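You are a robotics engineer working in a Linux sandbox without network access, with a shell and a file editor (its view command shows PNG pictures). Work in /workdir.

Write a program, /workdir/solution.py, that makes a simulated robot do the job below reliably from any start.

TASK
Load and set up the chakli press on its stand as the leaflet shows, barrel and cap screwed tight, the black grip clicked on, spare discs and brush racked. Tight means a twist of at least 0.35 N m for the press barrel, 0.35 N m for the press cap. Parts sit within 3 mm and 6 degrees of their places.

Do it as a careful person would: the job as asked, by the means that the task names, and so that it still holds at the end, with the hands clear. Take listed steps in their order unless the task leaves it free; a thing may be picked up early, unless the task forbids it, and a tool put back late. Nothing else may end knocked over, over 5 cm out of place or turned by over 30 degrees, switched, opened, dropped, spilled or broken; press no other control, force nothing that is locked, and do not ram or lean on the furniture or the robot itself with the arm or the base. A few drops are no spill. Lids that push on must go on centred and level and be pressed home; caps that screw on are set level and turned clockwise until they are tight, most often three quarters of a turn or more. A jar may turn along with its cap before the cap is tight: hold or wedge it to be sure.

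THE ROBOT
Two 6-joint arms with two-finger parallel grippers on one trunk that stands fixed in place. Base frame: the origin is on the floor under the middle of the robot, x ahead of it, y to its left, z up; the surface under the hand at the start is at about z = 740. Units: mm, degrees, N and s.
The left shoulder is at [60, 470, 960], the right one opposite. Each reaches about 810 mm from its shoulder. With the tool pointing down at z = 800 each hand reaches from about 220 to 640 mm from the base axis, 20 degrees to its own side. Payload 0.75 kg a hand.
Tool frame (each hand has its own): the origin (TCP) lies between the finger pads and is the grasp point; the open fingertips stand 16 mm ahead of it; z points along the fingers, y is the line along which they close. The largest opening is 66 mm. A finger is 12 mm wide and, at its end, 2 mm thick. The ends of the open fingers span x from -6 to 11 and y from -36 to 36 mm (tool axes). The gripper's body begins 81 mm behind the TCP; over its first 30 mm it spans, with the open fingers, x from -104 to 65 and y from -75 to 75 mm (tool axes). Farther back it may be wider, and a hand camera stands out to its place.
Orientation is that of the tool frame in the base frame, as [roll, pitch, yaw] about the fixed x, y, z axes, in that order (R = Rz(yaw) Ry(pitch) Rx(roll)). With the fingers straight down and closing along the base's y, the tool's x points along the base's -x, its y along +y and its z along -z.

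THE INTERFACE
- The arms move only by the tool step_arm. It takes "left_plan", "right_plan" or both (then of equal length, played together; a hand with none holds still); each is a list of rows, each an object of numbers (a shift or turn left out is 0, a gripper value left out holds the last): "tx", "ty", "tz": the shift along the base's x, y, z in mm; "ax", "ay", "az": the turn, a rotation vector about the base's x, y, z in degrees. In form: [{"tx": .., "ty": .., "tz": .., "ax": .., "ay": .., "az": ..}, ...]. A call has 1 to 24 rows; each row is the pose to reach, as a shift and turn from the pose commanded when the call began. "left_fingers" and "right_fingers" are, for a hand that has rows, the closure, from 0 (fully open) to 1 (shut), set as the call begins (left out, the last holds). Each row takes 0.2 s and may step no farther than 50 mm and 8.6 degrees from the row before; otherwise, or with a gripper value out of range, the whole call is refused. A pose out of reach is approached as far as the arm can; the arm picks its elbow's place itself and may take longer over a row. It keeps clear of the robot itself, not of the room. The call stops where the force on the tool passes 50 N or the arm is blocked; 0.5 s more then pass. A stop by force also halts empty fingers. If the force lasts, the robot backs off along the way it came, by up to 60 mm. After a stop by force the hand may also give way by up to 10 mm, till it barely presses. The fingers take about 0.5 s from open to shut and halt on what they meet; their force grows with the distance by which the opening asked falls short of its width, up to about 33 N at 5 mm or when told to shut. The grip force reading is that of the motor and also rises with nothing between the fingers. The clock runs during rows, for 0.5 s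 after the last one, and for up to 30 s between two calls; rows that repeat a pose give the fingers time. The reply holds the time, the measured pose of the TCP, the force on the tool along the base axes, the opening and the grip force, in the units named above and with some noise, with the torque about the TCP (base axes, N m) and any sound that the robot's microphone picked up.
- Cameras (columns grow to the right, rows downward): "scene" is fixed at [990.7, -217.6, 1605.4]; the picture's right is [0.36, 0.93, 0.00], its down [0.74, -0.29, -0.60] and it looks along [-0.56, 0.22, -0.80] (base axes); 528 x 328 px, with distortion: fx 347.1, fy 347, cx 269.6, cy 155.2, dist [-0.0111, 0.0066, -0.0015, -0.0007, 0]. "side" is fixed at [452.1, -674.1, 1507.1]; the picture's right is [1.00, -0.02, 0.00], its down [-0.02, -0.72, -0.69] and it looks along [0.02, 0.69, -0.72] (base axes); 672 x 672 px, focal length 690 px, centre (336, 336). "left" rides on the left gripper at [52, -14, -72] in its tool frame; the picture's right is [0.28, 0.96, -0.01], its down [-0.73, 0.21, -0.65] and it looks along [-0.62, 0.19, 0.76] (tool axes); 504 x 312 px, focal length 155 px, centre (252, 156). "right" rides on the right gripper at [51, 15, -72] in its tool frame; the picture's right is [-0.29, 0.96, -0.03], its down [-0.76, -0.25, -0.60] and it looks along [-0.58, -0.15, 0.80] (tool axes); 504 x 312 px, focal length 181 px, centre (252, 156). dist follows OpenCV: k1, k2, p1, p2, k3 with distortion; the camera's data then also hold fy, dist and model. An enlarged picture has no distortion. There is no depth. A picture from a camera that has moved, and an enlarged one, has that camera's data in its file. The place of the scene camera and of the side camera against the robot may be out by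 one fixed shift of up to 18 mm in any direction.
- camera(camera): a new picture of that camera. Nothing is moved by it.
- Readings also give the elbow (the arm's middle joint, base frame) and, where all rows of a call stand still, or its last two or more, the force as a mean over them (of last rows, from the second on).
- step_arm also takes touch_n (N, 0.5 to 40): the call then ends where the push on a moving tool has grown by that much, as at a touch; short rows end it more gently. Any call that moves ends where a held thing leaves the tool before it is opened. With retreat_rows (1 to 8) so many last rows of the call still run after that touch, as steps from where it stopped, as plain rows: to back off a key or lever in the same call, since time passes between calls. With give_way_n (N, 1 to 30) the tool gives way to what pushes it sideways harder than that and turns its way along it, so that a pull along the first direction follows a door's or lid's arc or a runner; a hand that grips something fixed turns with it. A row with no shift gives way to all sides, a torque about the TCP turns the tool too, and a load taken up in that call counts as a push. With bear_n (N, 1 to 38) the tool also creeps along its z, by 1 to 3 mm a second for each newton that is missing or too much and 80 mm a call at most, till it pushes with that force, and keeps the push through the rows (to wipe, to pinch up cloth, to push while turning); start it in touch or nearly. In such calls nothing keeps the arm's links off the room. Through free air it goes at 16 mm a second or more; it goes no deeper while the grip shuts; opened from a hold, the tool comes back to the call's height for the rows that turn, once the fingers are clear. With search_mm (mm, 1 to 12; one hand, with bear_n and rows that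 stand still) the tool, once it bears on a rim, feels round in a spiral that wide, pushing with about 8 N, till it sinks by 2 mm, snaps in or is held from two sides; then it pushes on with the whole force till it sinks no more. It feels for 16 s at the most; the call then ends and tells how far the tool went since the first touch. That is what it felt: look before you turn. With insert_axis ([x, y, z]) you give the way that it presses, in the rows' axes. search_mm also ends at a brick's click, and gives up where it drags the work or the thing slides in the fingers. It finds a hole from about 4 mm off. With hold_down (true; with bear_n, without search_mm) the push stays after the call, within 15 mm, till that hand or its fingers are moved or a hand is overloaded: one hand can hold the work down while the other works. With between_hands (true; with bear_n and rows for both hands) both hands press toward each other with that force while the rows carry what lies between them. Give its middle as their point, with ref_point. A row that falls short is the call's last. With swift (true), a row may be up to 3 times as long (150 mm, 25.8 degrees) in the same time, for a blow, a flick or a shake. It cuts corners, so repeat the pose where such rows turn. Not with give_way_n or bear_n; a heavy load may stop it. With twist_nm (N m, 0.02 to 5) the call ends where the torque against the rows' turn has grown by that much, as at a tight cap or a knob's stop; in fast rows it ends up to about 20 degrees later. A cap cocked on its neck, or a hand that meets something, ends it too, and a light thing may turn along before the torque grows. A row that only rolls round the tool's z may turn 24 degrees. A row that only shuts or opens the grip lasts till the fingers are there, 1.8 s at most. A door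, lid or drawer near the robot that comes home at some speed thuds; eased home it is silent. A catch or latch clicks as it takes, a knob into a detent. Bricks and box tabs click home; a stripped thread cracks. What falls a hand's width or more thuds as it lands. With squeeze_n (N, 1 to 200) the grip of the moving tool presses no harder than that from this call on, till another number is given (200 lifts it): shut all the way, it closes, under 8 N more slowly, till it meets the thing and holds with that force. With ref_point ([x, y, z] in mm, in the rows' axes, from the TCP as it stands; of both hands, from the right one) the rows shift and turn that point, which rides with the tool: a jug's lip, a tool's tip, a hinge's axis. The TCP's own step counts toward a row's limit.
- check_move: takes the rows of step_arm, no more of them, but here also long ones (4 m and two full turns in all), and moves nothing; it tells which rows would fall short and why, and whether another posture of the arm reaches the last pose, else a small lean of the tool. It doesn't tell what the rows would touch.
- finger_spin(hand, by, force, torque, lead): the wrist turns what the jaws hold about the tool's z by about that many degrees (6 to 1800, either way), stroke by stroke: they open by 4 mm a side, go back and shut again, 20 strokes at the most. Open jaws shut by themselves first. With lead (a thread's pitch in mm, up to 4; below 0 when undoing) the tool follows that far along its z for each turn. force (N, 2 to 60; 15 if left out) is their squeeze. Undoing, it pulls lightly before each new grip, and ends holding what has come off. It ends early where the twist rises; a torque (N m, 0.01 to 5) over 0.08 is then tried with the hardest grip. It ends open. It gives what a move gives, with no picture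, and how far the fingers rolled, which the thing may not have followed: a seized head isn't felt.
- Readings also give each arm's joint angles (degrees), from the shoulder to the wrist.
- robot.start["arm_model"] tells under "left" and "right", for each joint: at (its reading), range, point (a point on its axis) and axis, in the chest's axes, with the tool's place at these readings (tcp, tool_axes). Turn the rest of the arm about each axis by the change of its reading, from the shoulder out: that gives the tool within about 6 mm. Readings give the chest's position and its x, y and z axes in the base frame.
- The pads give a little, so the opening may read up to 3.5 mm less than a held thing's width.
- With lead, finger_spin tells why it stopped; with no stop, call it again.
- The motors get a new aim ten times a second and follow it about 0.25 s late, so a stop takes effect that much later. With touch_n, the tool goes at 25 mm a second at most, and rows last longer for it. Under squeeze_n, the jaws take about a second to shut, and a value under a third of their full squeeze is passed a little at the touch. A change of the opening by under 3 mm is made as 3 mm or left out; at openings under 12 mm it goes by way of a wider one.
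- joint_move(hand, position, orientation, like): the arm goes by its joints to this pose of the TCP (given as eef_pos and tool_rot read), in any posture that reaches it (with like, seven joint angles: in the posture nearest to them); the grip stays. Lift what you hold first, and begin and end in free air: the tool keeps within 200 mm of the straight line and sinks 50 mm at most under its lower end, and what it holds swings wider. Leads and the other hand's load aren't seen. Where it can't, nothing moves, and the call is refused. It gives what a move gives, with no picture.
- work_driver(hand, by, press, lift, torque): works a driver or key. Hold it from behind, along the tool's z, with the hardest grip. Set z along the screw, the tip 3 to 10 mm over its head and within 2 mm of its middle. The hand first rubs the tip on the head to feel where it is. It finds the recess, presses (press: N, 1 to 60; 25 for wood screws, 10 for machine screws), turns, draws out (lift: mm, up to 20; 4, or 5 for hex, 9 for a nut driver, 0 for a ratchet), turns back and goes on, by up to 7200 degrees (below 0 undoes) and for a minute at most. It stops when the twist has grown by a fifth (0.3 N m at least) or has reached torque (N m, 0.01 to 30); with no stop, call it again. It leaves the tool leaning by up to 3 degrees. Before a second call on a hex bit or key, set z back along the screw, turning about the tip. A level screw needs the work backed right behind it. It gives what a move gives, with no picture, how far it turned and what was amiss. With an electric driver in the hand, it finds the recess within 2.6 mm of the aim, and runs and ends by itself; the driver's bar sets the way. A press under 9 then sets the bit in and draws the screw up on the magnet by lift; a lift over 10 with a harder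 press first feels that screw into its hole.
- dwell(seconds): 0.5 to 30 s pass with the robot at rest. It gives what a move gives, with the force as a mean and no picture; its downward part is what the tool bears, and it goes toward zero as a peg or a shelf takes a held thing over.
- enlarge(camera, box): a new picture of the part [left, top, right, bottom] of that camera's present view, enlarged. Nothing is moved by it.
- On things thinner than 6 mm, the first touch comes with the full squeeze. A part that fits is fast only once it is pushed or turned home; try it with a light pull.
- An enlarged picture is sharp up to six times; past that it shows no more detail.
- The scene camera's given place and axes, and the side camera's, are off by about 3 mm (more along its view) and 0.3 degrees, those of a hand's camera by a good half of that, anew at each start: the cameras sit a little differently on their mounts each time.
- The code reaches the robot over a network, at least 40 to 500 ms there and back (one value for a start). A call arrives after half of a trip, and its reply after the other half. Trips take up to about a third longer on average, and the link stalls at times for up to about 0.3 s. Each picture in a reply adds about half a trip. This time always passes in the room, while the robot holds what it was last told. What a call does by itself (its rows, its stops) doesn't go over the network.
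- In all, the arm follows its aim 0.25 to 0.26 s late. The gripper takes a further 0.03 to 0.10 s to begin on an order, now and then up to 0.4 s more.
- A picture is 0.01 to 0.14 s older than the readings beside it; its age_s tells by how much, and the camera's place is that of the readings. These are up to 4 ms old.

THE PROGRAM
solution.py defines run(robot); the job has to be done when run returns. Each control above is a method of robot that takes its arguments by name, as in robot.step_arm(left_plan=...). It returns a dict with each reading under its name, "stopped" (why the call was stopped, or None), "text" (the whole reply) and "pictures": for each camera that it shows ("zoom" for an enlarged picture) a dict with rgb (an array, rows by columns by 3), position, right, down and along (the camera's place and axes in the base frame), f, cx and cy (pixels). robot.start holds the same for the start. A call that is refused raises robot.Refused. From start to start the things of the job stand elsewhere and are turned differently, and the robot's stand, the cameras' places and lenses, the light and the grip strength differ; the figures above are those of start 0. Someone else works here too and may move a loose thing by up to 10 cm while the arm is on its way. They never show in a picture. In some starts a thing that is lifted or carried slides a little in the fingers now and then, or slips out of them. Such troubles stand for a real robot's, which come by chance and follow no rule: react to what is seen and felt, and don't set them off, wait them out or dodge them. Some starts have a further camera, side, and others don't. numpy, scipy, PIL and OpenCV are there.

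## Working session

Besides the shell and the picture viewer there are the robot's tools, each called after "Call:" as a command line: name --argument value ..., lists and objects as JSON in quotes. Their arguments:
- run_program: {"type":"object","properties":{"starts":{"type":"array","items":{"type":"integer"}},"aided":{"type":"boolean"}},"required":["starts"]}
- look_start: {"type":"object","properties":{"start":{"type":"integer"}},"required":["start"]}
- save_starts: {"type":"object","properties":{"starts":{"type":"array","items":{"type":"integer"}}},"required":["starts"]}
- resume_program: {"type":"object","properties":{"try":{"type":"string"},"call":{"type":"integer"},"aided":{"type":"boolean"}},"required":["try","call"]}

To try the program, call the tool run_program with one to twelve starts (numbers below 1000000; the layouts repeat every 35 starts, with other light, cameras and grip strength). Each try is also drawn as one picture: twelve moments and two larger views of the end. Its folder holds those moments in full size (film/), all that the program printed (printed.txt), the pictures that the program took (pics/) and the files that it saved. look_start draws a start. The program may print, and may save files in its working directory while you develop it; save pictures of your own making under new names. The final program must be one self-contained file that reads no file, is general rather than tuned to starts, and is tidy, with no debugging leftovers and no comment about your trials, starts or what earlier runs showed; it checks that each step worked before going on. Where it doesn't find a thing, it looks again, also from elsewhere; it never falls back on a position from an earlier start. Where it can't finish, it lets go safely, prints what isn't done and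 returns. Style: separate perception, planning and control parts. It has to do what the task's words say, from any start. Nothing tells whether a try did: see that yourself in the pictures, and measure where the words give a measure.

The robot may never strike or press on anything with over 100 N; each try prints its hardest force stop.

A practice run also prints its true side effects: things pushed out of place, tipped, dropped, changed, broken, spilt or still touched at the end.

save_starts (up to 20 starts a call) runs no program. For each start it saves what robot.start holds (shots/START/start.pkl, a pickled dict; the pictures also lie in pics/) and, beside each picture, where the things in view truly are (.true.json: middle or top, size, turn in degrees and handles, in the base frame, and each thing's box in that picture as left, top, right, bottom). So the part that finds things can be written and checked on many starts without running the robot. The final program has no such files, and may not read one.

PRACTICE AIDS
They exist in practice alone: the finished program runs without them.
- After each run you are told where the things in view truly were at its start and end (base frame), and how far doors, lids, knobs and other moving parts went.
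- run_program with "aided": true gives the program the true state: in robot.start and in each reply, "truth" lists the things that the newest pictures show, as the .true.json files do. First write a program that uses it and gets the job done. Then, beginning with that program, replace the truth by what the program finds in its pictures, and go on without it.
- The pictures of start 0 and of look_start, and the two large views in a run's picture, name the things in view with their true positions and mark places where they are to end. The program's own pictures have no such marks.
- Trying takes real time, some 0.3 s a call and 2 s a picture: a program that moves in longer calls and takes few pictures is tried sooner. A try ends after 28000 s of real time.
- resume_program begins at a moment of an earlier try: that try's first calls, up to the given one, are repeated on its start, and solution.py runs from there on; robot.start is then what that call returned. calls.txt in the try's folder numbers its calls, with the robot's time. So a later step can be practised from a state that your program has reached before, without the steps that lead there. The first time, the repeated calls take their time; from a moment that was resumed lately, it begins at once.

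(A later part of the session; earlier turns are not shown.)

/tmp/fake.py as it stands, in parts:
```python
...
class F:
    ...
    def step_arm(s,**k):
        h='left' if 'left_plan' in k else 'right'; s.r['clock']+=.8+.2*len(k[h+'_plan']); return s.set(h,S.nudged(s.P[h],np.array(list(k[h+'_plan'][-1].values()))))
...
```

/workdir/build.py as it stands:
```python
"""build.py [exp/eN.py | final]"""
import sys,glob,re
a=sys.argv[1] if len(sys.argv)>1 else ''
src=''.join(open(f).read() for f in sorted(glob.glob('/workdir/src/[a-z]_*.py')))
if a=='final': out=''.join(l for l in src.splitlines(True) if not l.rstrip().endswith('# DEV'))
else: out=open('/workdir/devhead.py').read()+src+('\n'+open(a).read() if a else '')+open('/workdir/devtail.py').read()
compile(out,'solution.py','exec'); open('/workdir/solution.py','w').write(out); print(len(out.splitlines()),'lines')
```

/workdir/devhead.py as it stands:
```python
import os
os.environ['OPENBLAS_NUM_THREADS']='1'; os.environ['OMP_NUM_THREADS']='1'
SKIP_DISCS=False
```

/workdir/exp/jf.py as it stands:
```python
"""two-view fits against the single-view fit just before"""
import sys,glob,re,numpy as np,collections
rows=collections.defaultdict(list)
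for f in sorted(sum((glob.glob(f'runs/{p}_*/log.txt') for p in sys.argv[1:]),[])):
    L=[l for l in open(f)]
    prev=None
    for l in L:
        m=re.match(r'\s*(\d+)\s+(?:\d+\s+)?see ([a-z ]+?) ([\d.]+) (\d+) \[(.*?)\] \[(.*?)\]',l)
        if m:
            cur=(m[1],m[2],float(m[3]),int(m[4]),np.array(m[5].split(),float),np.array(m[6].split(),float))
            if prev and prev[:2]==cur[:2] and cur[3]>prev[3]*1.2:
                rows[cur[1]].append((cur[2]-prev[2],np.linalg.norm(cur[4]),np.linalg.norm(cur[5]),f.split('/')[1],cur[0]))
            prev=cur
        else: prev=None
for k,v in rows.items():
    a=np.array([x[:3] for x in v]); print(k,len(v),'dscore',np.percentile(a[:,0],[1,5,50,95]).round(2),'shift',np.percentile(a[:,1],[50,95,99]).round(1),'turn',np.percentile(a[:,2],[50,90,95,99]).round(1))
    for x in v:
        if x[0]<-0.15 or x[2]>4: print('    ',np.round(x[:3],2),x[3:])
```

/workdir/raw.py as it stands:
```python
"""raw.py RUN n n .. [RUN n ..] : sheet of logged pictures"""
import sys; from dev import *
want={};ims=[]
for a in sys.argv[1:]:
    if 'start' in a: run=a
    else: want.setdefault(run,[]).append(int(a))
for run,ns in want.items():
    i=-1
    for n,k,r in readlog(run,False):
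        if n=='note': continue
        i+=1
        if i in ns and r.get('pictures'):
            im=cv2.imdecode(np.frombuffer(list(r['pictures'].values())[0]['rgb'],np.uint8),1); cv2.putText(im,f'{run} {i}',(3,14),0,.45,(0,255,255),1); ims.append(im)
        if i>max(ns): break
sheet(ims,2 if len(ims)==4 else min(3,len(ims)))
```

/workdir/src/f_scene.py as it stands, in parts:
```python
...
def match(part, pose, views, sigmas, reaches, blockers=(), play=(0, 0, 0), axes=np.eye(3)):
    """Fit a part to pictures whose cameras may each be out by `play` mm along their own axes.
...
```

```bash
cd /workdir && sed -i 's/r.\\s\*(\\d+)\\s+(?:\\d+\\s+)?see/r'"'"'\\[(\\d+) .*?\\]\\s+see/' exp/jf.py && grep re.match exp/jf.py && python exp/jf.py 043 047 049 052 054; sed -n 95,215p src/b_models.py; cat exp/p3.py
```

```text
        m=re.match(r'\[(\d+) .*?\]\s+see ([a-z ]+?) ([\d.]+) (\d+) \[(.*?)\] \[(.*?)\]',l)
spare disc 361 dscore [-0.34 -0.06  0.02  0.04] shift [0.2 1.2 1.9] turn [0.1 0.7 3.3 5.2]
     [-0.35  1.38  4.43] ('047_start160', '355')
     [-0.35  1.28  4.13] ('047_start164', '141')
     [-0.31  1.53  4.57] ('047_start164', '194')
     [-0.33  1.37  4.55] ('047_start167', '284')
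     [-0.3   1.56  4.97] ('049_start182', '250')
     [-0.32  1.23  4.19] ('049_start182', '302')
     [-0.06  1.71  5.1 ] ('049_start184', '249')
     [-0.25  0.27  6.41] ('049_start185', '255')
     [-0.33  1.29  4.26] ('049_start185', '376')
     [-0.3   1.23  4.09] ('049_start186', '307')
     [-0.35  1.42  4.35] ('049_start187', '146')
     [-0.33  0.48  4.93] ('052_start199', '202')
     [-0.27  1.24  5.28] ('052_start199', '226')
     [-0.33  0.52  4.82] ('054_start201', '244')
     [-0.31  0.94  4.73] ('054_start204', '250')
     [-0.36  2.11  5.84] ('054_start205', '214')
     [-0.34  1.48  4.93] ('054_start205', '242')
     [-0.27  0.65  7.42] ('054_start205', '337')
ring 60 dscore [-0.03 -0.02  0.    0.02] shift [0.5 0.7 0.8] turn [0.1 0.2 0.2 0.2]
star disc 58 dscore [0.01 0.01 0.02 0.03] shift [0.7 0.8 0.8] turn [0.1 0.2 0.3 0.6]
barrel 314 dscore [-0.04 -0.03  0.    0.02] shift [0.5 0.8 1.2] turn [0.1 0.4 0.7 1.5]
dough 56 dscore [-0.02 -0.01  0.01  0.04] shift [0.5 0.7 0.8] turn [0.  0.1 0.3 1. ]
plunger 59 dscore [-0.03 -0.01  0.01  0.03] shift [0.3 0.8 0.9] turn [0.1 0.1 0.2 0.2]
wing grip 56 dscore [-0.02 -0.01  0.01  0.03] shift [0.6 1.  1.1] turn [0.4 1.1 1.4 2. ]
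cap 234 dscore [-0.03 -0.01  0.01  0.03] shift [0.5 0.7 0.8] turn [0.1 0.2 0.2 0.4]
black grip 61 dscore [0.   0.01 0.02 0.04] shift [0.3 0.7 0.8] turn [0.1 0.2 0.2 0.4]
brush 48 dscore [-0.05 -0.04 -0.01  0.02] shift [1.2 2.1 2.3] turn [0.4 1.  1.5 2.4]
            return (np.array(points, float) + [0, gap / 2, 0]) * [1, side, 1]
        front, outer, back, heel, knee, inside = at((9.05, -0.27, TIP), (9.05, 0.95, TIP), (-0.55, -0.27, TIP),
                                                    (-23.7, 5.9, -50), (19.4, 23, -35), (2, 10, -30))
        for a, b in ((outer, (outer + 2 * knee) / 3), (front, back), (back, heel)):
            shape.line(a, b, unit(inside - a))
        bulge = [(17.4 + 11.3 * c, y, -49.3 + 11.3 * s) for c, s, _ in polygon(1, 0, 12) for y in (5, 25)]
        carriage = [(x, y, z) for x in (-24, 23) for y in (5, 28) for z in (-53, -95)]
        wedge = [front, outer, back, heel, knee, *at((19.4, 4, -35), (-23.7, 24, -50))]
        shape.solids += [(Hull(wedge), None), (Hull(at(*bulge, (-10, 5, -58))), None), (Hull(at(*carriage)), None)]
    return shape


@dataclass
class Hold:
    """A way to take a part: a spot between the pads, the line along which they close, and the way that they point."""
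    spot: np.ndarray
    across: np.ndarray
    toward: np.ndarray
    width: float
    depth: float    # how far the fingertips reach past the spot
    cost: float
    inside: bool = False        # whether the fingers spread inside a hollow
    grounded: bool = False      # whether the fingertips have to touch what lies under the spot

    @property
    def flat(self):
        """Whether it takes a thin part by its faces, which then lie true on the pads but may slide along them."""
        return self.width < 6

    def tool(self, scale):
        """The tool's pose in the part's frame."""
        return frame(self.spot * scale, self.across, self.toward) @ shift([-4, 0, self.depth - TIP])


def holds(spot, width, depth, leans, acrosses=(Y,), toward=-Z, cost=0.0, **manner):
    """Holds at one spot, leaning either way about the line along which the fingers close."""
    return [Hold(np.array(spot, float), across, carry(turn(across * lean), toward), width, depth,
                 cost + (lean / 50) ** 2, **manner)
            for across in acrosses for lean in sorted({*leans, *(-a for a in leans)})]


def low_holds(spot, width, leans, acrosses=(Y,)):
    """Holds for a thin part that lies flat, with the lowest corners of the fingertips at a spot of its underside."""
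    return [replace(hold, spot=hold.spot + Z * 0.2 + 4.8 * unit(Z - hold.toward[2] * hold.toward))
            for hold in holds(spot, width, 0, leans, acrosses, cost=4, grounded=True)]


def level(*headings):
    return [turn(Z * a)[:3, 0] for a in headings]


def in_pocket(leans, cost=0.0):
    """Holds for the stand, with the fingers spread in its pocket."""
    return holds([*POCKET[:2], 0], 53.8, 6.5, leans, level(*range(30, 360, 60)), cost=cost, inside=True, grounded=True)


@dataclass(eq=False)
class Kind:
    name: str
    shape: Shape
    period: int         # the least turn about its axis that leaves it the same; 0 if it is round
    reversible: bool
    rests: list         # how it may lie: (tilt of its axis, height of what it lies on)
    holds: list
    soft: bool = False
    holder: tuple = (0, 0)      # radius and height of the room taken by what it is first found on
    ragged: float = 0.0         # the share of its outline that is too rough to match in a close picture


SLIGHT, WIDE, STEEP = (0, 8, 16, 24, 32, 40), range(0, 91, 10), range(50, 91, 10)
ALL_ROUND = range(52, 173, 12)      # the leans for a part that has fallen over
BY_FACES = holds((13, 0, 1.2), 2.4, 8, [0], [Z], -X)
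BY_RIM = holds((0, 0, 1.2), 45, 2.5, SLIGHT)
BY_RIM_ON_EDGE = holds((0, 0, 1.2), 45, 1.5, STEEP, cost=8)
OFF_THE_TABLE = low_holds((0, 0, 0), 45, (0, 36, 42, 48))
BY_PIN = holds((0, 0, 80), 6.9, 4.5, (0, 10, 20))     # the fingertips can bear on the shoulder of the plunger's rod
BESIDE_WINGS = level(50, 70, 90, 110, 130)

STAND = Kind("stand", stand_shape(), 360, False, [], in_pocket(SLIGHT[:4]) + in_pocket(SLIGHT[4:], cost=8))
DISC = Kind("spare disc", disc_shape(), 0, True, [(90, 0), (0, 0)],
            BY_FACES + BY_RIM_ON_EDGE + OFF_THE_TABLE, holder=(34, 15))
RING = Kind("ring", ring_shape(), 60, False, [(0, 0), (90, 0)],
            holds((0, 0, 14), 58, 4, SLIGHT, [X]) + holds((0, 0, 9), 58, 3, ALL_ROUND, [X], cost=4))
STAR = Kind("star disc", star_shape(), 0, True, [(0, 9), (0, 0)],
            BY_RIM + BY_RIM_ON_EDGE + OFF_THE_TABLE, holder=(14, 6))
BARREL = Kind("barrel", barrel_shape(), 0, False, [(86, 0), (0, 0)],
              holds((0, 0, 81), 47.5, 7, SLIGHT[:4]) + holds((0, 0, 34), 47.5, 10, range(50, 131, 10)))
DOUGH = Kind("dough", dough_shape(), 0, True, [(0, 0), (90, 0)], holds((0, 0, 48), 36, 6, WIDE), soft=True)
PLUNGER = Kind("plunger", plunger_shape(), 0, False, [(0, 0), (102, 0)],
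               holds((0, 0, 62), ROD_WIDTH, 9, SLIGHT) + holds((0, 0, 42), ROD_WIDTH, 5, STEEP))
WING = Kind("wing grip", wing_shape(), 180, True, [(0, 8), (0, 0)],
            holds((0, 0, 3), 60, 5, SLIGHT, BESIDE_WINGS) + low_holds((0, 0, 0), 60, SLIGHT, BESIDE_WINGS), holder=(62, 3))
CAP = Kind("cap", cap_shape(), 0, False, [(0, 0), (90, 0)],
           holds((0, 0, 10), 56, 6, SLIGHT) + holds((0, 0, 10), 56, 4, ALL_ROUND, cost=4))
GRIP = Kind("black grip", grip_shape(), 0, False, [(0, 0), (81, 0)],
            holds((0, 0, 16), 42, 8, SLIGHT) + holds((0, 0, 16), 42, 6, ALL_ROUND, cost=4))
BRUSH = Kind("brush", brush_shape(), 0, False, [(0, 0), (88, 0)],
             holds((0, 0, 72), 14, 8, SLIGHT) + holds((0, 0, 42), 9.8, 3, STEEP), holder=(32, 21), ragged=0.1)


@dataclass
class Tightening:
    """How a thread is done up: the holds, the twist (N m), the push (N) that keeps the stand from turning along."""
    holds: list
    twist: float
    push: float
    beats: int      # how long the twist is kept up, since a thread that meets its seat goes on yielding


BY_NECK, BY_SKIRT = holds((-2, 0, 73.5), 47.5, 0, (0, 10, 20)), holds((-2, 0, 4.5), 56, 0, (0, 10, 20))
BARREL_HOME, BARREL_AGAIN = Tightening(BY_NECK, 0.9, 14, 28), Tightening(BY_NECK, 0.85, 14, 8)
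CAP_HOME = Tightening(BY_SKIRT, 0.65, 7, 5)     # less than the barrel's twist, which would turn with the wing grip
BY_WINGS_RING = holds((-2, 0, 3), 60, 4, (0, 10, 20))
LEAD = 2.0
"""offline: can the planner fetch fallen parts?"""
import sys; sys.path.insert(0,'/workdir')
__name__='x'
exec(open('/workdir/exp/p2.py').read())
import collections
CASES=[(RING,180),(RING,90),(RING,32),(RING,150),(CAP,180),(CAP,90),(CAP,25),(GRIP,180),(GRIP,81),(GRIP,150),(STAR,0),(STAR,30),(WING,0),(WING,15),(PLUNGER,102),(BRUSH,88),(BARREL,86),(BARREL,180),(BARREL,0),(DOUGH,90),(DISC,0)]
res=collections.defaultdict(list)
for rn in sys.argv[1:]:
    rn=os.path.basename(rn); j=Sim(rn); j.steps=leaflet_steps(j.scene); j.arrange_stand(); sc=j.scene; rng=np.random.default_rng(1)
    for st in j.steps[5:]:
        p=st.part; home=p.pose
        for kind,tilt in CASES:
            if kind is not p.kind: continue
            for k in range(2):
                for _ in range(100):
                    xy=(home[:3,3]+(sc.stand.pose[:3,3]-home[:3,3])*rng.uniform(0,1))+rng.normal(0,40,3)
                    p.pose=shift(sc.ground(xy[None])[0])@turn(Z*rng.uniform(0,360))@p.resting(tilt)
                    R=Relief(sc,p); c=carry(p.pose,p.shape.corners)
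                    if (R.heights[R.cells(c)]-c[:,2]).max()<1 and carry(inverse(sc.edge),c)[:,0].min()>0: break
                j.out=[]; c=p.centre
                try: a=j.fetch(st); a.load=None; r='>'.join(o[3:] if kind is not DISC else o[1:] for o in j.out)
                except (Stuck,Mishap) as e: r=f'X({c[0]:.0f},{c[1]:.0f})'+'>'.join(j.out)
                res[(kind.name,tilt)].append(r)
        p.pose=j.place_of(st,st.seat); p.mounted=True
for k,v in res.items(): print(*k,*v)
```

```bash
cd /workdir && python raw.py 054_start205 844 856 && cp v/a.jpg v/b.jpg && ./lg 054_start204 | grep -E "see brush|STEP brush" && n=$(./lg 054_start204 | grep "see brush" | head -1 | cut -d' ' -f1); ./lg 054_start204 | grep -n brush | head; grep -n "def brush_shape" -A8 src/b_models.py
```

```text
112 see brush 0.57 400 [1.2 0.2 -3.2] [0.2 -0.2 0.0]
816 STEP brush 4.78 right [0. 0. 72.] [-0.4 0. -0.9] False [-35. 46. 67. 22. 79. 59.]
819 see brush 0.45 102 [-1.4 -1.4 1.5] [1.5 0.2 -0.0]
821 see brush 0.4 95 [-0.21 -0.3 3.7] [0.8 0.5 0.]
843 see brush 0.65 472 [-1.2 -0.3 -2.7] [-0.5 -0.4 0.0]
26:82 found brush [513.68 -253.3 797.6] [0. -0. 1.] 0.6 5.55
39:112 see brush 0.57 400 [1.2 0.2 -3.2] [0.2 -0.2 0.0]
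454:816 STEP brush 4.78 right [0. 0. 72.] [-0.4 0. -0.9] False [-35. 46. 67. 22. 79. 59.]
455:819 see brush 0.45 102 [-1.4 -1.4 1.5] [1.5 0.2 -0.0]
456:821 see brush 0.4 95 [-0.21 -0.3 3.7] [0.8 0.5 0.]
458:824 closed brush gap 11.9 of 13.23 [-0.4 0.2 -0.4 0.1 -0.2 -0.0]
459:828 held brush 0.45 77 11.9 [0.1 0.0 0.4] [0.1 -0.1 0.0]
467:843 see brush 0.65 472 [-1.2 -0.3 -2.7] [-0.5 -0.4 0.0]
468:843 SITS brush [79.05 -51.6 1.] [-1.0 -0.1 0.9] 0.12
469:843 SITS brush [79.05 -51.6 1.] [-1.0 -0.1 0.9] 0.12
85:def brush_shape():
86-    return Shape().lathe([(4.9, 0), (4.9, 60.3)]).lathe([(5.7, 60.3), (7, 62.7), (7, 80), (4.8, 85)])
87-
88-
89-@functools.lru_cache(maxsize=32)
90-def fingers_shape(gap):
91-    """Both fingers in the tool's frame: the edges that stand out against the room, and what they hide."""
92-    shape = Shape(1.5)
93-    for side in (1, -1):
```

View /workdir/v/b.jpg

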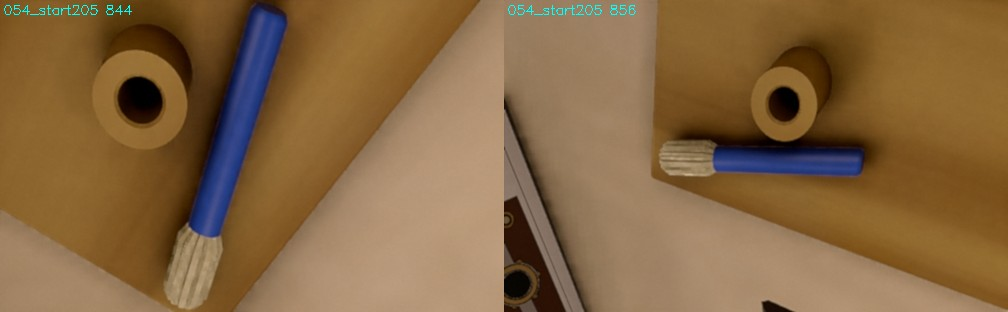

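```bash
cd /workdir && cat > solution.py <<'EOF'
def run(robot):
    for squeeze in (200, 100, 45, 30, 20, 7, 200):
        for rep in range(2):
            r = robot.step_arm(right_plan=[{}], right_fingers=0.0)
            r = robot.step_arm(right_plan=[{}], right_fingers=0.0)
            t = r["clock"]
            r = robot.step_arm(right_plan=[{}], right_fingers=1.0, squeeze_n=squeeze)
            s = robot.step_arm(right_plan=[{}] * 4)
            print(squeeze, round(r["clock"] - t, 2), r["right_finger_gap"], r["right_grasp_force"], s["right_finger_gap"], s["right_grasp_force"])
        r = robot.step_arm(right_plan=[{}], right_fingers=0.0)
        r = robot.step_arm(right_plan=[{"tz": 0.5}], right_fingers=1.0, squeeze_n=squeeze)
        print("   moving row", r["right_finger_gap"])
    raise SystemError("experiment only")
EOF
```

```text
(no output)
```

Call:
run_program --starts '[205]' --aided true

```text
start 205: the program crashed; ended at 113 s after 70 calls; force stops 0; side effects: none; picture: runs/055_start205/film.png
truly, at the start (base frame, mm): press stand middle [420.0, 96.0, 763.0], turned -137.0 degrees; steel press disc middle [389.0, -230.0, 773.0], turned 86.0 degrees; steel press disc middle [417.0, -232.0, 773.0], turned 86.0 degrees; steel press disc middle [445.0, -234.0, 773.0], turned 86.0 degrees; steel press disc middle [473.0, -236.0, 773.0], turned 86.0 degrees; steel press disc middle [500.0, -238.0, 773.0], turned 86.0 degrees; steel press disc middle [528.0, -240.0, 773.0], turned 86.0 degrees; six sided press ring middle [520.0, 267.0, 761.0], turned -40.0 degrees; brass star disc middle [355.0, -145.0, 762.0], turned -87.0 degrees; dough roll middle [566.0, 482.0, 768.0], turned -178.0 degrees; press plunger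 middle [474.0, 440.0, 794.0], turned -48.0 degrees; steel wing grip middle [345.0, 353.0, 763.0], turned 115.0 degrees; blue disc brush middle [508.0, -132.0, 792.0], turned -66.0 degrees; press barrel middle [518.0, 371.0, 777.0], turned 109.0 degrees; press cap middle [422.0, 257.0, 766.0], turned -171.0 degrees; black palm grip middle [444.0, -118.0, 765.0], turned 116.0 degrees
truly, at the end (base frame, mm): press stand middle [420.0, 96.0, 763.0], turned -137.0 degrees; steel press disc middle [389.0, -230.0, 773.0], turned 86.0 degrees; steel press disc middle [417.0, -232.0, 773.0], turned 86.0 degrees; steel press disc middle [445.0, -234.0, 773.0], turned 86.0 degrees; steel press disc middle [473.0, -236.0, 773.0], turned 86.0 degrees; steel press disc middle [500.0, -238.0, 773.0], turned 86.0 degrees; steel press disc middle [528.0, -240.0, 773.0], turned 86.0 degrees; six sided press ring middle [520.0, 267.0, 761.0], turned -40.0 degrees; brass star disc middle [355.0, -145.0, 762.0], turned -87.0 degrees; dough roll middle [566.0, 482.0, 768.0], turned -178.0 degrees; press plunger middle [474.0, 440.0, 794.0], turned -48.0 degrees; steel wing grip middle [345.0, 353.0, 763.0], turned 115.0 degrees; blue disc brush middle [508.0, -132.0, 792.0], turned -66.0 degrees; press barrel middle [518.0, 371.0, 777.0], turned 109.0 degrees; press cap middle [422.0, 257.0, 766.0], turned -171.0 degrees; black palm grip middle [444.0, -118.0, 765.0], turned 116.0 degrees
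200 1.4 0.0 23.3 0.0 23.8
200 1.4 0.0 25.9 0.0 25.6
   moving row 0.0
100 1.4 0.0 25.2 0.0 24.8
100 1.5 0.0 23.3 0.0 23.6
   moving row 0.0
45 1.5 0.0 25.7 0.0 25.3
45 1.4 0.0 25.9 0.0 25.5
   moving row 0.0
30 1.5 0.0 26.0 0.0 25.7
30 1.4 0.0 24.8 0.0 25.1
   moving row 0.0
20 3.1 0.0 2.5 0.0 2.7
20 3.0 0.0 0.0 0.0 0.0
   moving row 0.0
7 5.0 0.0 15.5 0.0 15.7
7 4.9 0.8 0.2 0.8 0.1
   moving row 0.0
200 1.4 0.0 24.4 0.0 24.7
200 1.4 0.0 25.1 0.0 24.4
   moving row 0.0
Traceback (most recent call last):
  File "solution.py", line 13, in run
    raise SystemError("experiment only")
SystemError: experiment only
```

```bash
cd /workdir; python build.py; cat src/i_looking.py; ./lg 054_start201 540 715 | cut -c1-110
```

```text
2826 lines


# ============================================================================ control: moving and looking

class Scout:
    """Moves the hands through free air and keeps the scene up to date with their cameras."""

    def __init__(self, robot):
        self.arms = [Arm(robot, name) for name in ("left", "right")]
        self.scene = self.planner = self.active = None

    def travel(self, arm, goal, speed=200):
        """Bring a tool to a pose, with the other arm out of the way."""
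        if self.active is not arm:
            self.park()
            arm.jump(arm.chain.solve(parking(arm)))     # a stop of either arm resets the commands of both
            self.active = arm
        path = np.linspace(arm.q, arm.chain.solve(goal), 20)
        if self.planner:
            rise, path = self.planner.route(arm, goal)
            if len(rise) > 1:
                arm.follow(rise, speed, rest=0)     # in a call of its own, or the soft joints would cut the corner
        arm.follow(path, speed)
        if not arm.command_known or length((arm.pose - goal)[:3, 3]) > 9:
            say("resync", arm.command_known, difference(arm.pose, goal))  # DEV
            arm.jump(path[-1])

    def park(self):
        if self.active:
            arm = self.active
            self.travel(arm, parking(arm))
            if arm.load:
                arm.load.pose = arm.pose @ inverse(arm.grasp)
            self.active = None

    def view_from(self, arm, pose, points=None, margin=0):
        self.travel(arm, pose)
        return arm.look(points, margin)

    def get_bearings(self):
        """Calibrate both arms on the stand, then find everything else."""
        for arm in self.arms:
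            arm.jump(arm.chain.solve(parking(arm)))
        for _ in range(3):
            calibration = Calibration(self.arms)
            if all(self.calibrate(arm, calibration) for arm in self.arms):
                break
        else:
            raise Stuck("the stand was not found")
        note("cal", calibration.stand, calibration.scale, {a.name: (a.offsets, a.mount) for a in self.arms})  # DEV
        views = self.survey()
        self.scene = Scene(calibration.stand, calibration.scale)
        self.scene.chart(views)
        self.planner = Planner(self.scene, self.arms)
        note("survey", None)  # DEV
        if not self.recognise(views, anyhow=False):
            self.find_missing()
        self.scene.note_holders()
        note("scene", self.scene.boards, self.scene.edge, [p.pose for p in self.scene.parts])  # DEV

    def calibrate(self, arm, calibration):
        def add_view(point, distance, yaw, lean, margin):
            pose = viewpoint(arm, point, distance, yaw, lean)
            if pose is not None:
                calibration.add_stand(arm, self.view_from(arm, pose, point, margin))

        self.travel(arm, shift([480, arm.side * 400, 930]) @ DOWN)
        views = []
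        for gap in (20, WIDEST):
            arm.set_gap(gap)
            views.append(arm.look(arm.pose[:3, 3], gap / 2 + 14))
        calibration.add_fingers(arm, views)
        for y, yaw in ((0, 40), (120, 0), (-120, 70)):
            if calibration.stand is None:
                add_view(np.array([460, y, TABLE_ROUGHLY]), 380, yaw * arm.side, 0, 190)
        if calibration.stand is None:
            return False
        for station in ((400, 0, 40), (260, 0, 0), (240, 80, 0), (240, 155, 0), (230, 0, 30), (240, -80, 0), (240, -155, 0)):
            add_view(calibration.stand[:3, 3], *station, 115)
        return calibration.review(arm)

    def survey(self, yaw=0):
        """Pictures of the whole table from above."""
        views = []
        for arm in sorted(self.arms, key=lambda arm: arm is not self.active):
            for y, rows in ((140, (280, 400, 520, 640)), (420, (640, 520, 400, 280))):
                for x in rows:
                    spot = np.array([x, y * arm.side, TABLE_ROUGHLY + 20])
                    pose = viewpoint(arm, spot, 360, yaw - heading(spot - arm.chain.shoulder))
                    if pose is not None:
                        views.append(self.view_from(arm, pose, spot, 135))
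        return views

    def handier(self, point, bonus=0):
        """The empty hand that is nearer to a point, with a bonus (mm) for the one that is at work."""
        return min((arm for arm in self.arms if not arm.load),
                   key=lambda arm: length(point - arm.chain.shoulder) - bonus * (arm is self.active))

    def inspect(self, *parts):
        """See the stand, and parts on it from two sides or four. Tells whether they all show about where they should."""
        for afresh in (False, True):
            options = [(*self.planner.vantages(arm, parts[0], afresh), arm) for arm in self.arms]
            _, poses, arm = min(options, key=lambda option: option[0] - 12 * ((option[2] is self.active) != afresh))
            views = []
            for pose in poses:
                self.travel(arm, pose)
                if not views and not self.check_stand(arm):
                    raise Mishap("the stand has moved")
                views.append([arm.look(np.vstack(part.solids()), 8) for part in parts])
            finds = [self.scene.refine(part, own, tips=(5, 10, 22)) for part, own in zip(parts, zip(*views))]
            if finds and all(found.good for found in finds):
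                for part, found in zip(parts, finds):
                    part.pose = found.pose
                return True
        return False

    def views_of(self, point, distance, stations, margin):
        """Pictures of a point from several (yaw, lean)."""
        arm = self.handier(point, 120)
        poses = [viewpoint(arm, point, distance, *station) for station in stations]
        return [self.view_from(arm, pose, point, margin) for pose in poses if pose is not None]

    def recognise(self, views, anyhow, **area):
        """Find missing parts in pictures, and in the close ones of doubtful finds. Tells whether none is missing now."""
        scene = self.scene
        for leeway in range(2 + anyhow):
            offers = scene.offers(views, leeway, **area)
            for _ in range(3):
                doubtful = [part for part, found in scene.adopt(offers) if anyhow or found.evidence < 9]
                close = [view for part in sorted(doubtful, key=lambda part: part.centre[1])
                         for view in self.confirm(part, anyhow)]
                if close:
                    offers += scene.offers(close, 0, **area)
        return not scene.missing()

    def confirm(self, part, anyhow):
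        """Take close pictures of a part that was found from afar; if it does not show in them, it is missing again.

        Any thin line looks like a disc seen edge on, so a disc has to show its face, and more clearly than other parts.
        """
        scene, disc = self.scene, part.kind is DISC
        close = self.views_of(part.centre, 220, [(0, 0, 28 * disc * part.pose[1, 2]), (70, 25)], 60)
        if anyhow:
            scene.reconsider(part, close)
        found = scene.refine(part, close, 8) if close else Match(part.pose)
        found.score += part.kind.ragged
        least = 3 if disc and not anyhow else 1.7
        shows = found.evidence > least and found.shown > 90 * len(close) and scene.plausible(part, found)
        part.pose = part.settled(found.pose) if shows else None
        return close

    def find_missing(self, fell_at=None):
        """Search for the parts whose place is not known: where they fell or their fellows are, then all over."""
        scene, fell = self.scene, fell_at is not None
        hints = [fell_at] if fell else [part.centre for part in scene.known() if part.kind is scene.missing()[0].kind]
        if hints:
            x, y, _ = np.median(hints, axis=0)
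            views = [view for step in ((-70, 0), (0, 70), (70, 0), (0, -70)) for view in
                     self.views_of(np.array([x + step[0], y + step[1], scene.table + 20]), 330, [(0, 0)], 130)]
            if self.recognise(views, anyhow=fell, area=(x - 160, x + 160, y - 160, y + 160)):
                return
        for yaw, anyhow in ((40, fell), (-40, fell), (80, True)):
            if self.recognise(self.survey(yaw), anyhow):
                return
        raise Stuck("not found: " + ", ".join(part.name for part in scene.missing()))

    def refind(self, part, near=None):
        near = part.centre if near is None else near
        part.pose, part.mounted = None, False
        self.find_missing(near)

    def see_stand(self, view, reach):
        """Bring the stand's pose up to date from a picture. Tells whether it showed there."""
        scene = self.scene
        blockers = [(part.shape, part.pose) for part in scene.neighbours(scene.stand)]
        pose, fit = fit_in_view(view, scene.stand.shape, scene.stand.pose, [reach, reach, 1.5, 0, 0, reach / 2],
                                reach, blockers)
        show("stand", [Contour(view, scene.stand.shape, inverse(view.pose) @ pose, [(s, inverse(view.pose) @ p, .8) for s, p in blockers])], f"{fit.score:.2f}")  # DEV
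        say("  see stand", fit.score, fit.counts, fit.unknowns[[0, 1, 2, 5]])  # DEV
        if fit.score < 0.5 or fit.counts[0] < 50:
            return False
        scene.move_stand(pose)
        return True

    def check_stand(self, arm):
        """See the stand from where a hand is, else from farther off. Tells whether it is about where it was."""
        stand, before, here = self.scene.stand, self.scene.stand.pose, arm.pose
        seen = self.see_stand(arm.look(np.vstack(stand.solids())), 8)
        if not seen:
            self.refind_stand()
        stayed = stand.offset(stand.pose, before)[0] < 10
        if stayed and not seen:
            self.travel(arm, here, 120)
        return stayed

    def refind_stand(self):
        """Find the stand from afar. Its outline is the same both ways round, so it is taken to have turned the least."""
        scene, before = self.scene, self.scene.stand.pose
        for station in ((0, 0), (70, 10), (-70, 10)):
            for view in self.views_of(before[:3, 3], 380, [station], 190):
                if self.see_stand(view, 25):
                    return
                change = inverse(before) @ spot_stand(view, scene.stand.shape)[0]
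                scene.move_stand(before @ shift([*change[:2, 3], 0]) @ turn(Z * ((heading(change[:, 0]) + 90) % 180 - 90)))
                if self.see_stand(view, 25):
                    return
                scene.move_stand(before)
        raise Stuck("the stand was not found")
545 found barrel [456.95 -287.5 775.2] [-0.9 0.0 0.0] 0.5 2.2
549 see barrel 0.49 672 [0.5 2.2 -1.1] [0.0 0.2 0.1]
549 SITS barrel [287.51 141.9 10.0] [110.6 -298.9 -35.6] 89.36
549 STEP barrel 5.82 right [0. 0. 34.] [-0.7 0. -0.6] False [-41. 25. 130. 97. 28. -139.]
551 see barrel 0.39 572 [0.3 5.3 -8.8] [-0.0 -0.5 -0.2]
559 found barrel [410.23 -278.1 767.8] [0.9 -0.1 0.0] 0.4 3.92
563 see barrel 0.38 1372 [0.5 -2.5 -1.] [-0.0 -0.3 -0.0]
563 found barrel [411.31 -278.3 768.2] [0.9 -0.1 0.0] 0.4 2.8
567 see barrel 0.4 1380 [-0.14 -2.3 -1.4] [-0. 0.0 -0.1]
601 found barrel [633.37 204.2 786.1] [0.8 0.1 0.4] 0.4 1.97
605 see barrel 0.35 1292 [4.5 1.8 -1.1] [0.5 -1.6 -2.0]
673 found barrel [527.55 -308.1 782.7] [0.9 -0.1 0.0] 0.5 3.16
679 see barrel 0.5 570 [0.44 2.1 -1.2] [0.0 0.4 0.2]
679 STEP barrel 6.24 right [0. 0. 34.] [-0.7 0. -0.6] False [-33. 30. 120. 94. 24. -127.]
681 see barrel 0.37 592 [0.8 5.7 -9.3] [-0.2 -1.7 0.0]
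689 found barrel [422.8 -282.71 769.2] [0.9 -0.1 0.1] 0.4 2.31
693 see barrel 0.55 1422 [3.8 0.6 -2.1] [-0.0 -0.5 -0.1]
693 STEP barrel 8.03 right [0. 0. 34.] [0.7 0. -0.6] False [-39. 26. 135. 126. 28. 8.]
695 see barrel 0.53 707 [-0.6 1.9 -2.4] [-0.5 -3.9 -0.0]
697 see barrel 0.47 562 [-3.2 1.0 -4.2] [0.4 3.1 -0.0]
697 STEP barrel 10.55 right [0. 0. 34.] [0.7 0. -0.6] False [-40. 28. 135. 127. 31. 5.]
700 see barrel 0.48 560 [-0.6 0.3 0.6] [-0.3 -2.4 -0.0]
702 see barrel 0.55 687 [0.7 0.1 -3.2] [0.1 1.2 0.1]
703 settle [-0.97 -0.8 -0.3 -0.2 -0.2 -0.1]
706 settle [1.66 0.5 0.1 -0.0 -0.0 -0.1]
709 settle [1.44 0.6 0.4 -0.1 -0.4 -0.2]
712 closed barrel gap 0.0 of 48.45 [2.3 -0.1 -1.5 -0.1 0.6 0.1]
712 MISHAP the fingers did not close on the barrel
```

```bash
cd /workdir && cat src/z_job.py
```

```text
# ============================================================================ the job

WING_LEAD = 2.0     # degrees by which the wing grip is set ahead, since the cap drags it along


@dataclass
class Step:
    """One picture of the leaflet. A place is given as a part that is already there and a point in its frame."""
    part: Part
    rims: list          # the places where the part meets a rim on its way down
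    seat: tuple
    drop: float = 0.0   # how far above its seat it is let go, where the fingers cannot follow it down
    slack: float = 2.0  # how far short of its seat it may rest before it is screwed or pressed home
    snug: bool = False  # whether the bore past its rim may grip it
    attitude: np.ndarray = field(default_factory=lambda: np.eye(4))
    done: bool = False


def leaflet_steps(scene):
    stand, middle = scene.stand, POCKET * [1, 1, 0]
    ring, star, barrel, dough, plunger, wing, cap, grip, brush = scene.parts[len(SLOTS):]
    scene.parts[:len(SLOTS)] = sorted(scene.parts[:len(SLOTS)], key=lambda disc: disc.centre[0])
    on_edge = turn(Y * 90) @ shift(-scene.parts[0].middle)
    return [*(Step(disc, [(stand, slot + Z * 22.5)], (stand, slot + Z * 9), attitude=on_edge)
              for disc, slot in zip(scene.parts, SLOTS)),
            Step(ring, [(stand, middle)], (stand, POCKET)),
            Step(star, [], (ring, Z * 5.6), drop=14.5),
            Step(barrel, [(ring, Z * RING_HEIGHT)], (ring, Z * 8), slack=6.5),
            Step(dough, [(barrel, Z * 85)], (barrel, Z * 0), drop=49.5, slack=5),
            Step(plunger, [(barrel, Z * 88)], (barrel, Z * 58.2), slack=1, snug=True),
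            Step(wing, [(barrel, Z * 87.3)], (barrel, Z * 70.2), attitude=turn(Z * WING_LEAD)),
            Step(cap, [(plunger, Z * 71), (plunger, Z * 57), (barrel, Z * 88)], (barrel, Z * 76.5), slack=7),
            Step(grip, [(plunger, Z * 88)], (plunger, Z * 74), slack=3.5),
            Step(brush, [(stand, SOCKET + Z * 18)], (stand, SOCKET), slack=4)]


class Job(Hands):
    """Works through the leaflet, checks each step and tries it again after a mishap."""

    steps = ()
    berth = None    # where the stand was put for the work
    vain_pulls = 0  # how often in a row the stand has been pulled without going along
    presses = 0     # how often the grip has been pressed
    wing_lead = WING_LEAD

    def work(self):
        self.persist(self.get_bearings)
        self.steps = leaflet_steps(self.scene)
        self.persist(self.arrange_stand)
        self.order_discs()
        sequels = {BARREL: self.screw_barrel, DOUGH: self.retighten_barrel, WING: self.check_plunger,
                   CAP: self.screw_cap, GRIP: self.click_grip}
        for step in self.steps:
            if step.part.kind is DISC and SKIP_DISCS:  # DEV
                continue  # DEV
            for arm in self.arms:
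                arm.snapped = False
            self.persist(self.mount, step)
            if step.part.kind in sequels:
                self.persist(sequels[step.part.kind], step)
            step.done = True

    def persist(self, action, *arguments):
        for _ in range(6):
            try:
                self.recover()
                return action(*arguments)
            except Mishap as mishap:
                say("MISHAP", mishap)  # DEV
                reason = str(mishap)
        raise Stuck(reason)

    def step_of(self, kind):
        return next(step for step in self.steps if step.part.kind is kind)

    def recover(self):
        """After something went wrong: empty the hands, find what has fallen or got lost, and fetch the stand back."""
        for arm in self.arms:
            part = arm.load
            if part and not self.unload(arm):
                self.find_fallen(part)
        if self.steps and self.scene.missing():
            self.find_missing()
        if self.berth is not None and length(self.scene.stand.centre - self.berth) > 20:
            self.arrange_stand()

    def unload(self, arm):
        """Let go of a part where that is safe. Tells whether it was still in the fingers."""
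        if arm.load is self.scene.stand:
            self.release_stand(arm)
        elif arm.load.mounted:
            self.end_stroke(arm)
        elif holding(arm):
            self.lay_down(arm)
        else:
            self.let_go(arm)
            return False
        return True

    def find_fallen(self, part):
        """Find a part that has left the fingers: in its seat, if it hung over that, or round about."""
        last_seen = part.centre
        step = next(step for step in self.steps if step.part is part)
        seat = self.place_of(step, step.seat)
        if length((carry(seat, part.middle) - last_seen)[:2]) < 15:
            part.pose = seat
            if self.inspect(part):
                part.mounted = self.is_in(step)
                return
        self.refind(part, last_seen)
        part.mounted = self.is_in(step)

    def place_of(self, step, place, above=0.0):
        base, point = place
        scene = self.scene
        spot = carry(base.pose, point * scene.scale) + Z * above * scene.scale
        return shift(spot) @ turn(Z * heading(scene.stand.pose[:, 0])) @ step.attitude

    def sits(self, step, slack=0.0):
        """Whether a part was last seen at its place, or no more than `slack` above it."""
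        part, seat = step.part, self.place_of(step, step.seat)
        off = carry(part.pose - seat, part.middle)
        say("SITS", part.name, carry(inverse(self.scene.stand.pose), part.pose[:3, 3]) / part.scale, off, part.offset(part.pose, seat)[1])  # DEV
        return (length(off[:2]) < (5 if part.kind.soft else 3) and -3 < off[2] < max(2.5, slack + 1)
                and part.offset(part.pose, seat)[1] < 6)

    def is_in(self, step):
        """Whether a part was last seen where it needs no lifting: at its place, or with its foot in a snug bore."""
        if not step.snug:
            return self.sits(step, step.slack)
        off = (step.part.pose - self.place_of(step, step.rims[0]))[:3, 3]
        return length(off[:2]) < 6 and off[2] < -3

    def arrange_stand(self):
        """Slide the stand to where both hands reach it well, after clearing its way; a long way in several pulls."""
        stand, planner = self.scene.stand, self.planner
        for _ in range(9):
            way, blockers = planner.stand_shift()
            say("stand shift", way, [b.name for b in blockers], planner.stand_cost(stand.pose), planner.stand_cost(shift(way) @ stand.pose))  # DEV
            move = min([Move(np.inf), *(planner.clearing(part, planner.room_for_press(way)) for part in blockers)], key=COST)
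            while not blockers and length(way) > 9 and not np.isfinite((move := planner.shifting(stand, way)).cost):
                way = 0.6 * way
            if not np.isfinite(move.cost) or self.vain_pulls > 1:
                break
            if not self.take(move):
                continue
            if blockers:
                self.put_aside(move.arm, move.stopover)
                continue
            self.vain_pulls += 1
            if self.drag_stand(move.arm, way):
                self.vain_pulls = 0
        self.berth = stand.centre

    def order_discs(self):
        """Fill the slots toward the hand that takes the discs, so that the last one can serve to pass them on."""
        discs = self.steps[:len(SLOTS)]
        shoulder = self.handier(discs[0].part.centre).chain.shoulder
        first, last = (length(self.place_of(step, step.seat)[:3, 3] - shoulder) for step in (discs[0], discs[-1]))
        if first < last:
            self.steps[:len(SLOTS)] = discs[::-1]

    def fetch(self, step):
        part = step.part
        for _ in range(8):
            move = self.planner.move(part, self.place_of(step, step.seat, step.drop))
            np.isfinite(move.cost) and say("STEP", move.part.name, move.cost, move.arm.name, move.hold.spot, move.hold.toward, move.stopover is not None and move.stopover[:3, 3], move.arm.chain.solve(move.part.pose @ move.grasp).round())  # DEV
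            if self.take(move):
                if move.stopover is None:
                    return move.arm
                self.put_aside(move.arm, move.stopover)
        raise Mishap(f"the {part.name} could not be taken")

    def see_base(self, arm, step):
        """With the part in hand, see exactly where the things are that it has to meet. Tells whether they stayed."""
        scene, hover = self.scene, arm.pose
        bases = [base for base in dict([*step.rims, step.seat]) if base.kind in (RING, BARREL)]
        lookout = self.planner.lookout(arm, [scene.stand, *bases])
        aside = length((lookout - hover)[:3, 3]) > 1
        say("  lookout", (lookout - hover)[:3, 3] @ hover[:3, :3])  # DEV
        if aside:
            self.travel(arm, lookout, 120)
        if not self.check_stand(arm):
            return False
        for base in bases:
            found = scene.refine(base, [arm.look(np.vstack(base.solids()), 6)], sigmas=(1.5, 1.5, 0.6, 0, 0, 2))
            if found.good and found.shown > 90:
                base.pose = found.pose
        if aside:
            self.travel(arm, hover, 120)
        return True

    def put_in(self, arm, step, spread):
        seat = self.place_of(step, step.seat, step.drop)
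        height = (self.place_of(step, step.rims[0]) - seat)[2, 3] if step.rims else 0
        alike = self.bring(arm, seat, height)
        if not self.see_base(arm, step):
            return False
        seat = self.place_of(step, step.seat, step.drop) @ alike
        if step.snug:
            return self.push_in(arm, seat @ arm.grasp, height)
        for base, point in step.rims:
            depth = 8 if base.kind is PLUNGER else 3    # the plunger gives way on the dough
            if not self.pass_rim(arm, self.place_of(step, (base, point)) @ alike, spread, depth):
                return False
        return (self.hang if step.drop else self.set_down)(arm, seat @ arm.grasp, step.slack)

    def mount(self, step):
        part, seat = step.part, self.place_of(step, step.seat)
        if part.kind is STAR and not part.mounted and length((part.centre - seat[:3, 3])[:2]) < 14:
            self.level_in(part, self.scene.part(RING))
            part.pose = seat
            self.persist(self.mount, self.step_of(RING))
        elif not part.mounted:
            arm = self.fetch(step)
            if not any(self.put_in(arm, step, spread) for spread in (0.8, 1.3, 0.8, 1.8)):
                raise Mishap(f"the {part.name} did not go in")
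            part.mounted = True
            self.let_go(arm, step.drop * part.scale)
        elif step.snug and not self.sits(step):
            self.push_on(part, seat, BY_PIN)
        if not self.inspect(part):
            self.refind(part)
        part.mounted = self.is_in(step)
        if not self.sits(step, step.slack):
            raise Mishap(f"the {part.name} does not sit in its place")
        if part.kind is RING:
            self.scene.make_fast(part)

    def check_plunger(self, _):
        """The plunger has to be upright for the cap, and the wing grip may have brushed it."""
        self.mount(self.step_of(PLUNGER))

    def screw_barrel(self, step):
        self.screw(step.part, BARREL_HOME)
        if not (self.inspect(step.part) and self.sits(step)):
            raise Mishap("the barrel is tight short of its seat")
        self.scene.make_fast(step.part)

    def retighten_barrel(self, _):
        """The dough's weight settles the star disc, which eases the barrel on it."""
        self.screw(self.scene.part(BARREL), BARREL_AGAIN)

    def screw_cap(self, step):
        wing, plunger = self.scene.part(WING), self.scene.part(PLUNGER)
        self.screw(step.part, CAP_HOME)
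        if not (self.inspect(step.part, wing) and self.sits(step)):
            raise Mishap("the cap is tight short of its seat")
        wing.pose = wing.settled(wing.pose, 10)
        askew = (heading(wing.pose[:, 0]) - heading(self.scene.stand.pose[:, 0]) + 90) % 180 - 90
        say("askew", askew, self.wing_lead)  # DEV
        if abs(askew) > 5:
            self.turn_back(wing, self.wing_lead - 2 * askew)
            self.wing_lead -= askew
            raise Mishap("the wing grip has turned along with the cap")
        plunger.pose = shift([*step.part.pose[:2, 3], plunger.pose[2, 3]])
        self.inspect(plunger)

    def click_grip(self, step):
        grip, cap = step.part, self.scene.part(CAP)
        if not any(arm.snapped for arm in self.arms):
            self.click_on(grip, carry(cap.pose, Z * CAP_HEIGHT * cap.scale) + Z * 3, self.presses)
            self.presses += 1
        if not (self.inspect(grip) and self.sits(step) and any(arm.snapped for arm in self.arms)):
            raise Mishap("the black grip did not click on")

    def finish(self):
        """Leave nothing in the fingers, and the hands clear of the work."""
        for _ in range(4):
            try:
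                for arm in self.arms:
                    if arm.load:
                        self.unload(arm)
                return self.park()
            except (Mishap, Stuck) as trouble:
                reason = str(trouble)
        for arm in self.arms:
            arm.set_gap(WIDEST)
        raise Stuck(reason)


def run(robot):
    job = Job(robot)
    for action in (job.work, job.finish):
        try:
            action()
        except (Mishap, Stuck) as trouble:
            undone = [step.part.name for step in job.steps if not step.done] if job.steps else ["the whole job"]
            print(f"Stopped, because {trouble}. Not done: {', '.join(undone or ['parking the hands'])}.")
```

```bash
cd /workdir && cat > exp/cf.py <<'EOF'
"""confirm scores after 'found' (not the first survey's sure ones), with whether the find was real"""
import sys,glob,re,numpy as np,collections
sys.path.insert(0,'/workdir')
rows=collections.defaultdict(list)
for f in sorted(sum((glob.glob(f'runs/{p}_*/log.txt') for p in sys.argv[1:]),[])):
    pend={};first=None
    for l in open(f):
        m=re.match(r'\[(\d+) .*?\]\s+found ([a-z ]+?) \[(.*?)\] \[(.*?)\] ([\d.]+) ([-\d.]+)',l)
        if m:
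            first=first or m[1]
            if m[1]!=first or float(m[6])<9: pend[m[2]]=(m[1],float(m[6]),m[1]!=first)
        m=re.match(r'\[(\d+) .*?\]\s+see ([a-z ]+?) ([\d.]+) (\d+) \[',l)
        if m and m[2] in pend:
            c,e,late=pend.pop(m[2]); rows[m[2]].append((float(m[3]),int(m[4]),e,late,f.split('/')[1][:3]+'_'+f.split('start')[1].split('/')[0]))
for k,v in rows.items():
    if 'spare' in k or 'brush' in k: continue
    a=[x[0] for x in v if not x[3]]
    print(k,len(a),np.percentile(a,[0,5,50]).round(2) if a else '', '| late:',' '.join(f'{x[0]}/{x[1]}/{x[2]:.0f}({x[4]})' if x[0]<0.68 else f'{x[0]}' for x in sorted(v) if x[3] and x[0]>0.43))
EOF
python exp/cf.py 036 037 038 040 043 047 049 052 054
```

```text
cap 34 [0.64 0.66 0.72] | late: 0.63/1155/8(052_194) 0.68 0.71 0.71 0.72 0.72 0.72 0.74 0.75 0.76 0.79 0.8
plunger 66 [0.58 0.61 0.69] | late: 0.48/945/6(037_22) 0.48/945/6(037_22) 0.48/950/5(037_22) 0.54/872/6(040_115) 0.55/825/5(049_177) 0.56/865/9(049_185) 0.56/1005/5(036_22) 0.57/895/7(038_10) 0.59/910/4(038_2) 0.6/907/3(047_166) 0.61/1027/9(038_23) 0.62/832/6(038_2) 0.62/905/5(038_22) 0.62/1005/6(038_8) 0.63/835/8(040_107) 0.63/927/6(038_22) 0.66/1047/4(038_15) 0.69 0.7 0.73
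ring 3 [0.69 0.69 0.72] | late: 0.68 0.69 0.7 0.72 0.76 0.77 0.78 0.78 0.78 0.78 0.78 0.78 0.79 0.79 0.8 0.8 0.8 0.81 0.81 0.85 0.85 0.85 0.86 0.87
star disc 5 [0.81 0.81 0.87] | late: 0.78 0.79 0.8 0.81 0.83 0.85 0.86 0.86 0.87 0.89 0.89 0.93
black grip 12 [0.8  0.81 0.86] | late: 0.52/590/6(036_33) 0.71 0.82 0.83 0.84 0.86 0.86 0.87 0.89 0.9
dough 39 [0.69 0.7  0.77] | late: 0.69 0.73 0.76 0.77 0.79 0.79 0.8 0.8 0.8 0.83 0.83 0.83 0.84 0.85 0.85 0.87 0.87
barrel 9 [0.59 0.61 0.68] | late: 0.46/1197/2(054_201) 0.49/672/2(054_201) 0.5/570/3(054_201) 0.55/1422/2(054_201) 0.6/895/14(043_128) 0.63/1415/3(054_204) 0.73 0.74 0.77 0.79 0.79
wing grip 1 [0.64 0.64 0.64] | late: 0.44/942/13(038_15) 0.49/1045/13(038_15) 0.52/1155/13(038_15) 0.61/1467/20(038_0) 0.62/1445/15(038_5) 0.63/1507/19(038_8) 0.64/1447/19(038_10) 0.64/1457/18(038_22) 0.65/1447/15(047_164) 0.65/1470/18(037_12) 0.67/1450/12(038_28)
```

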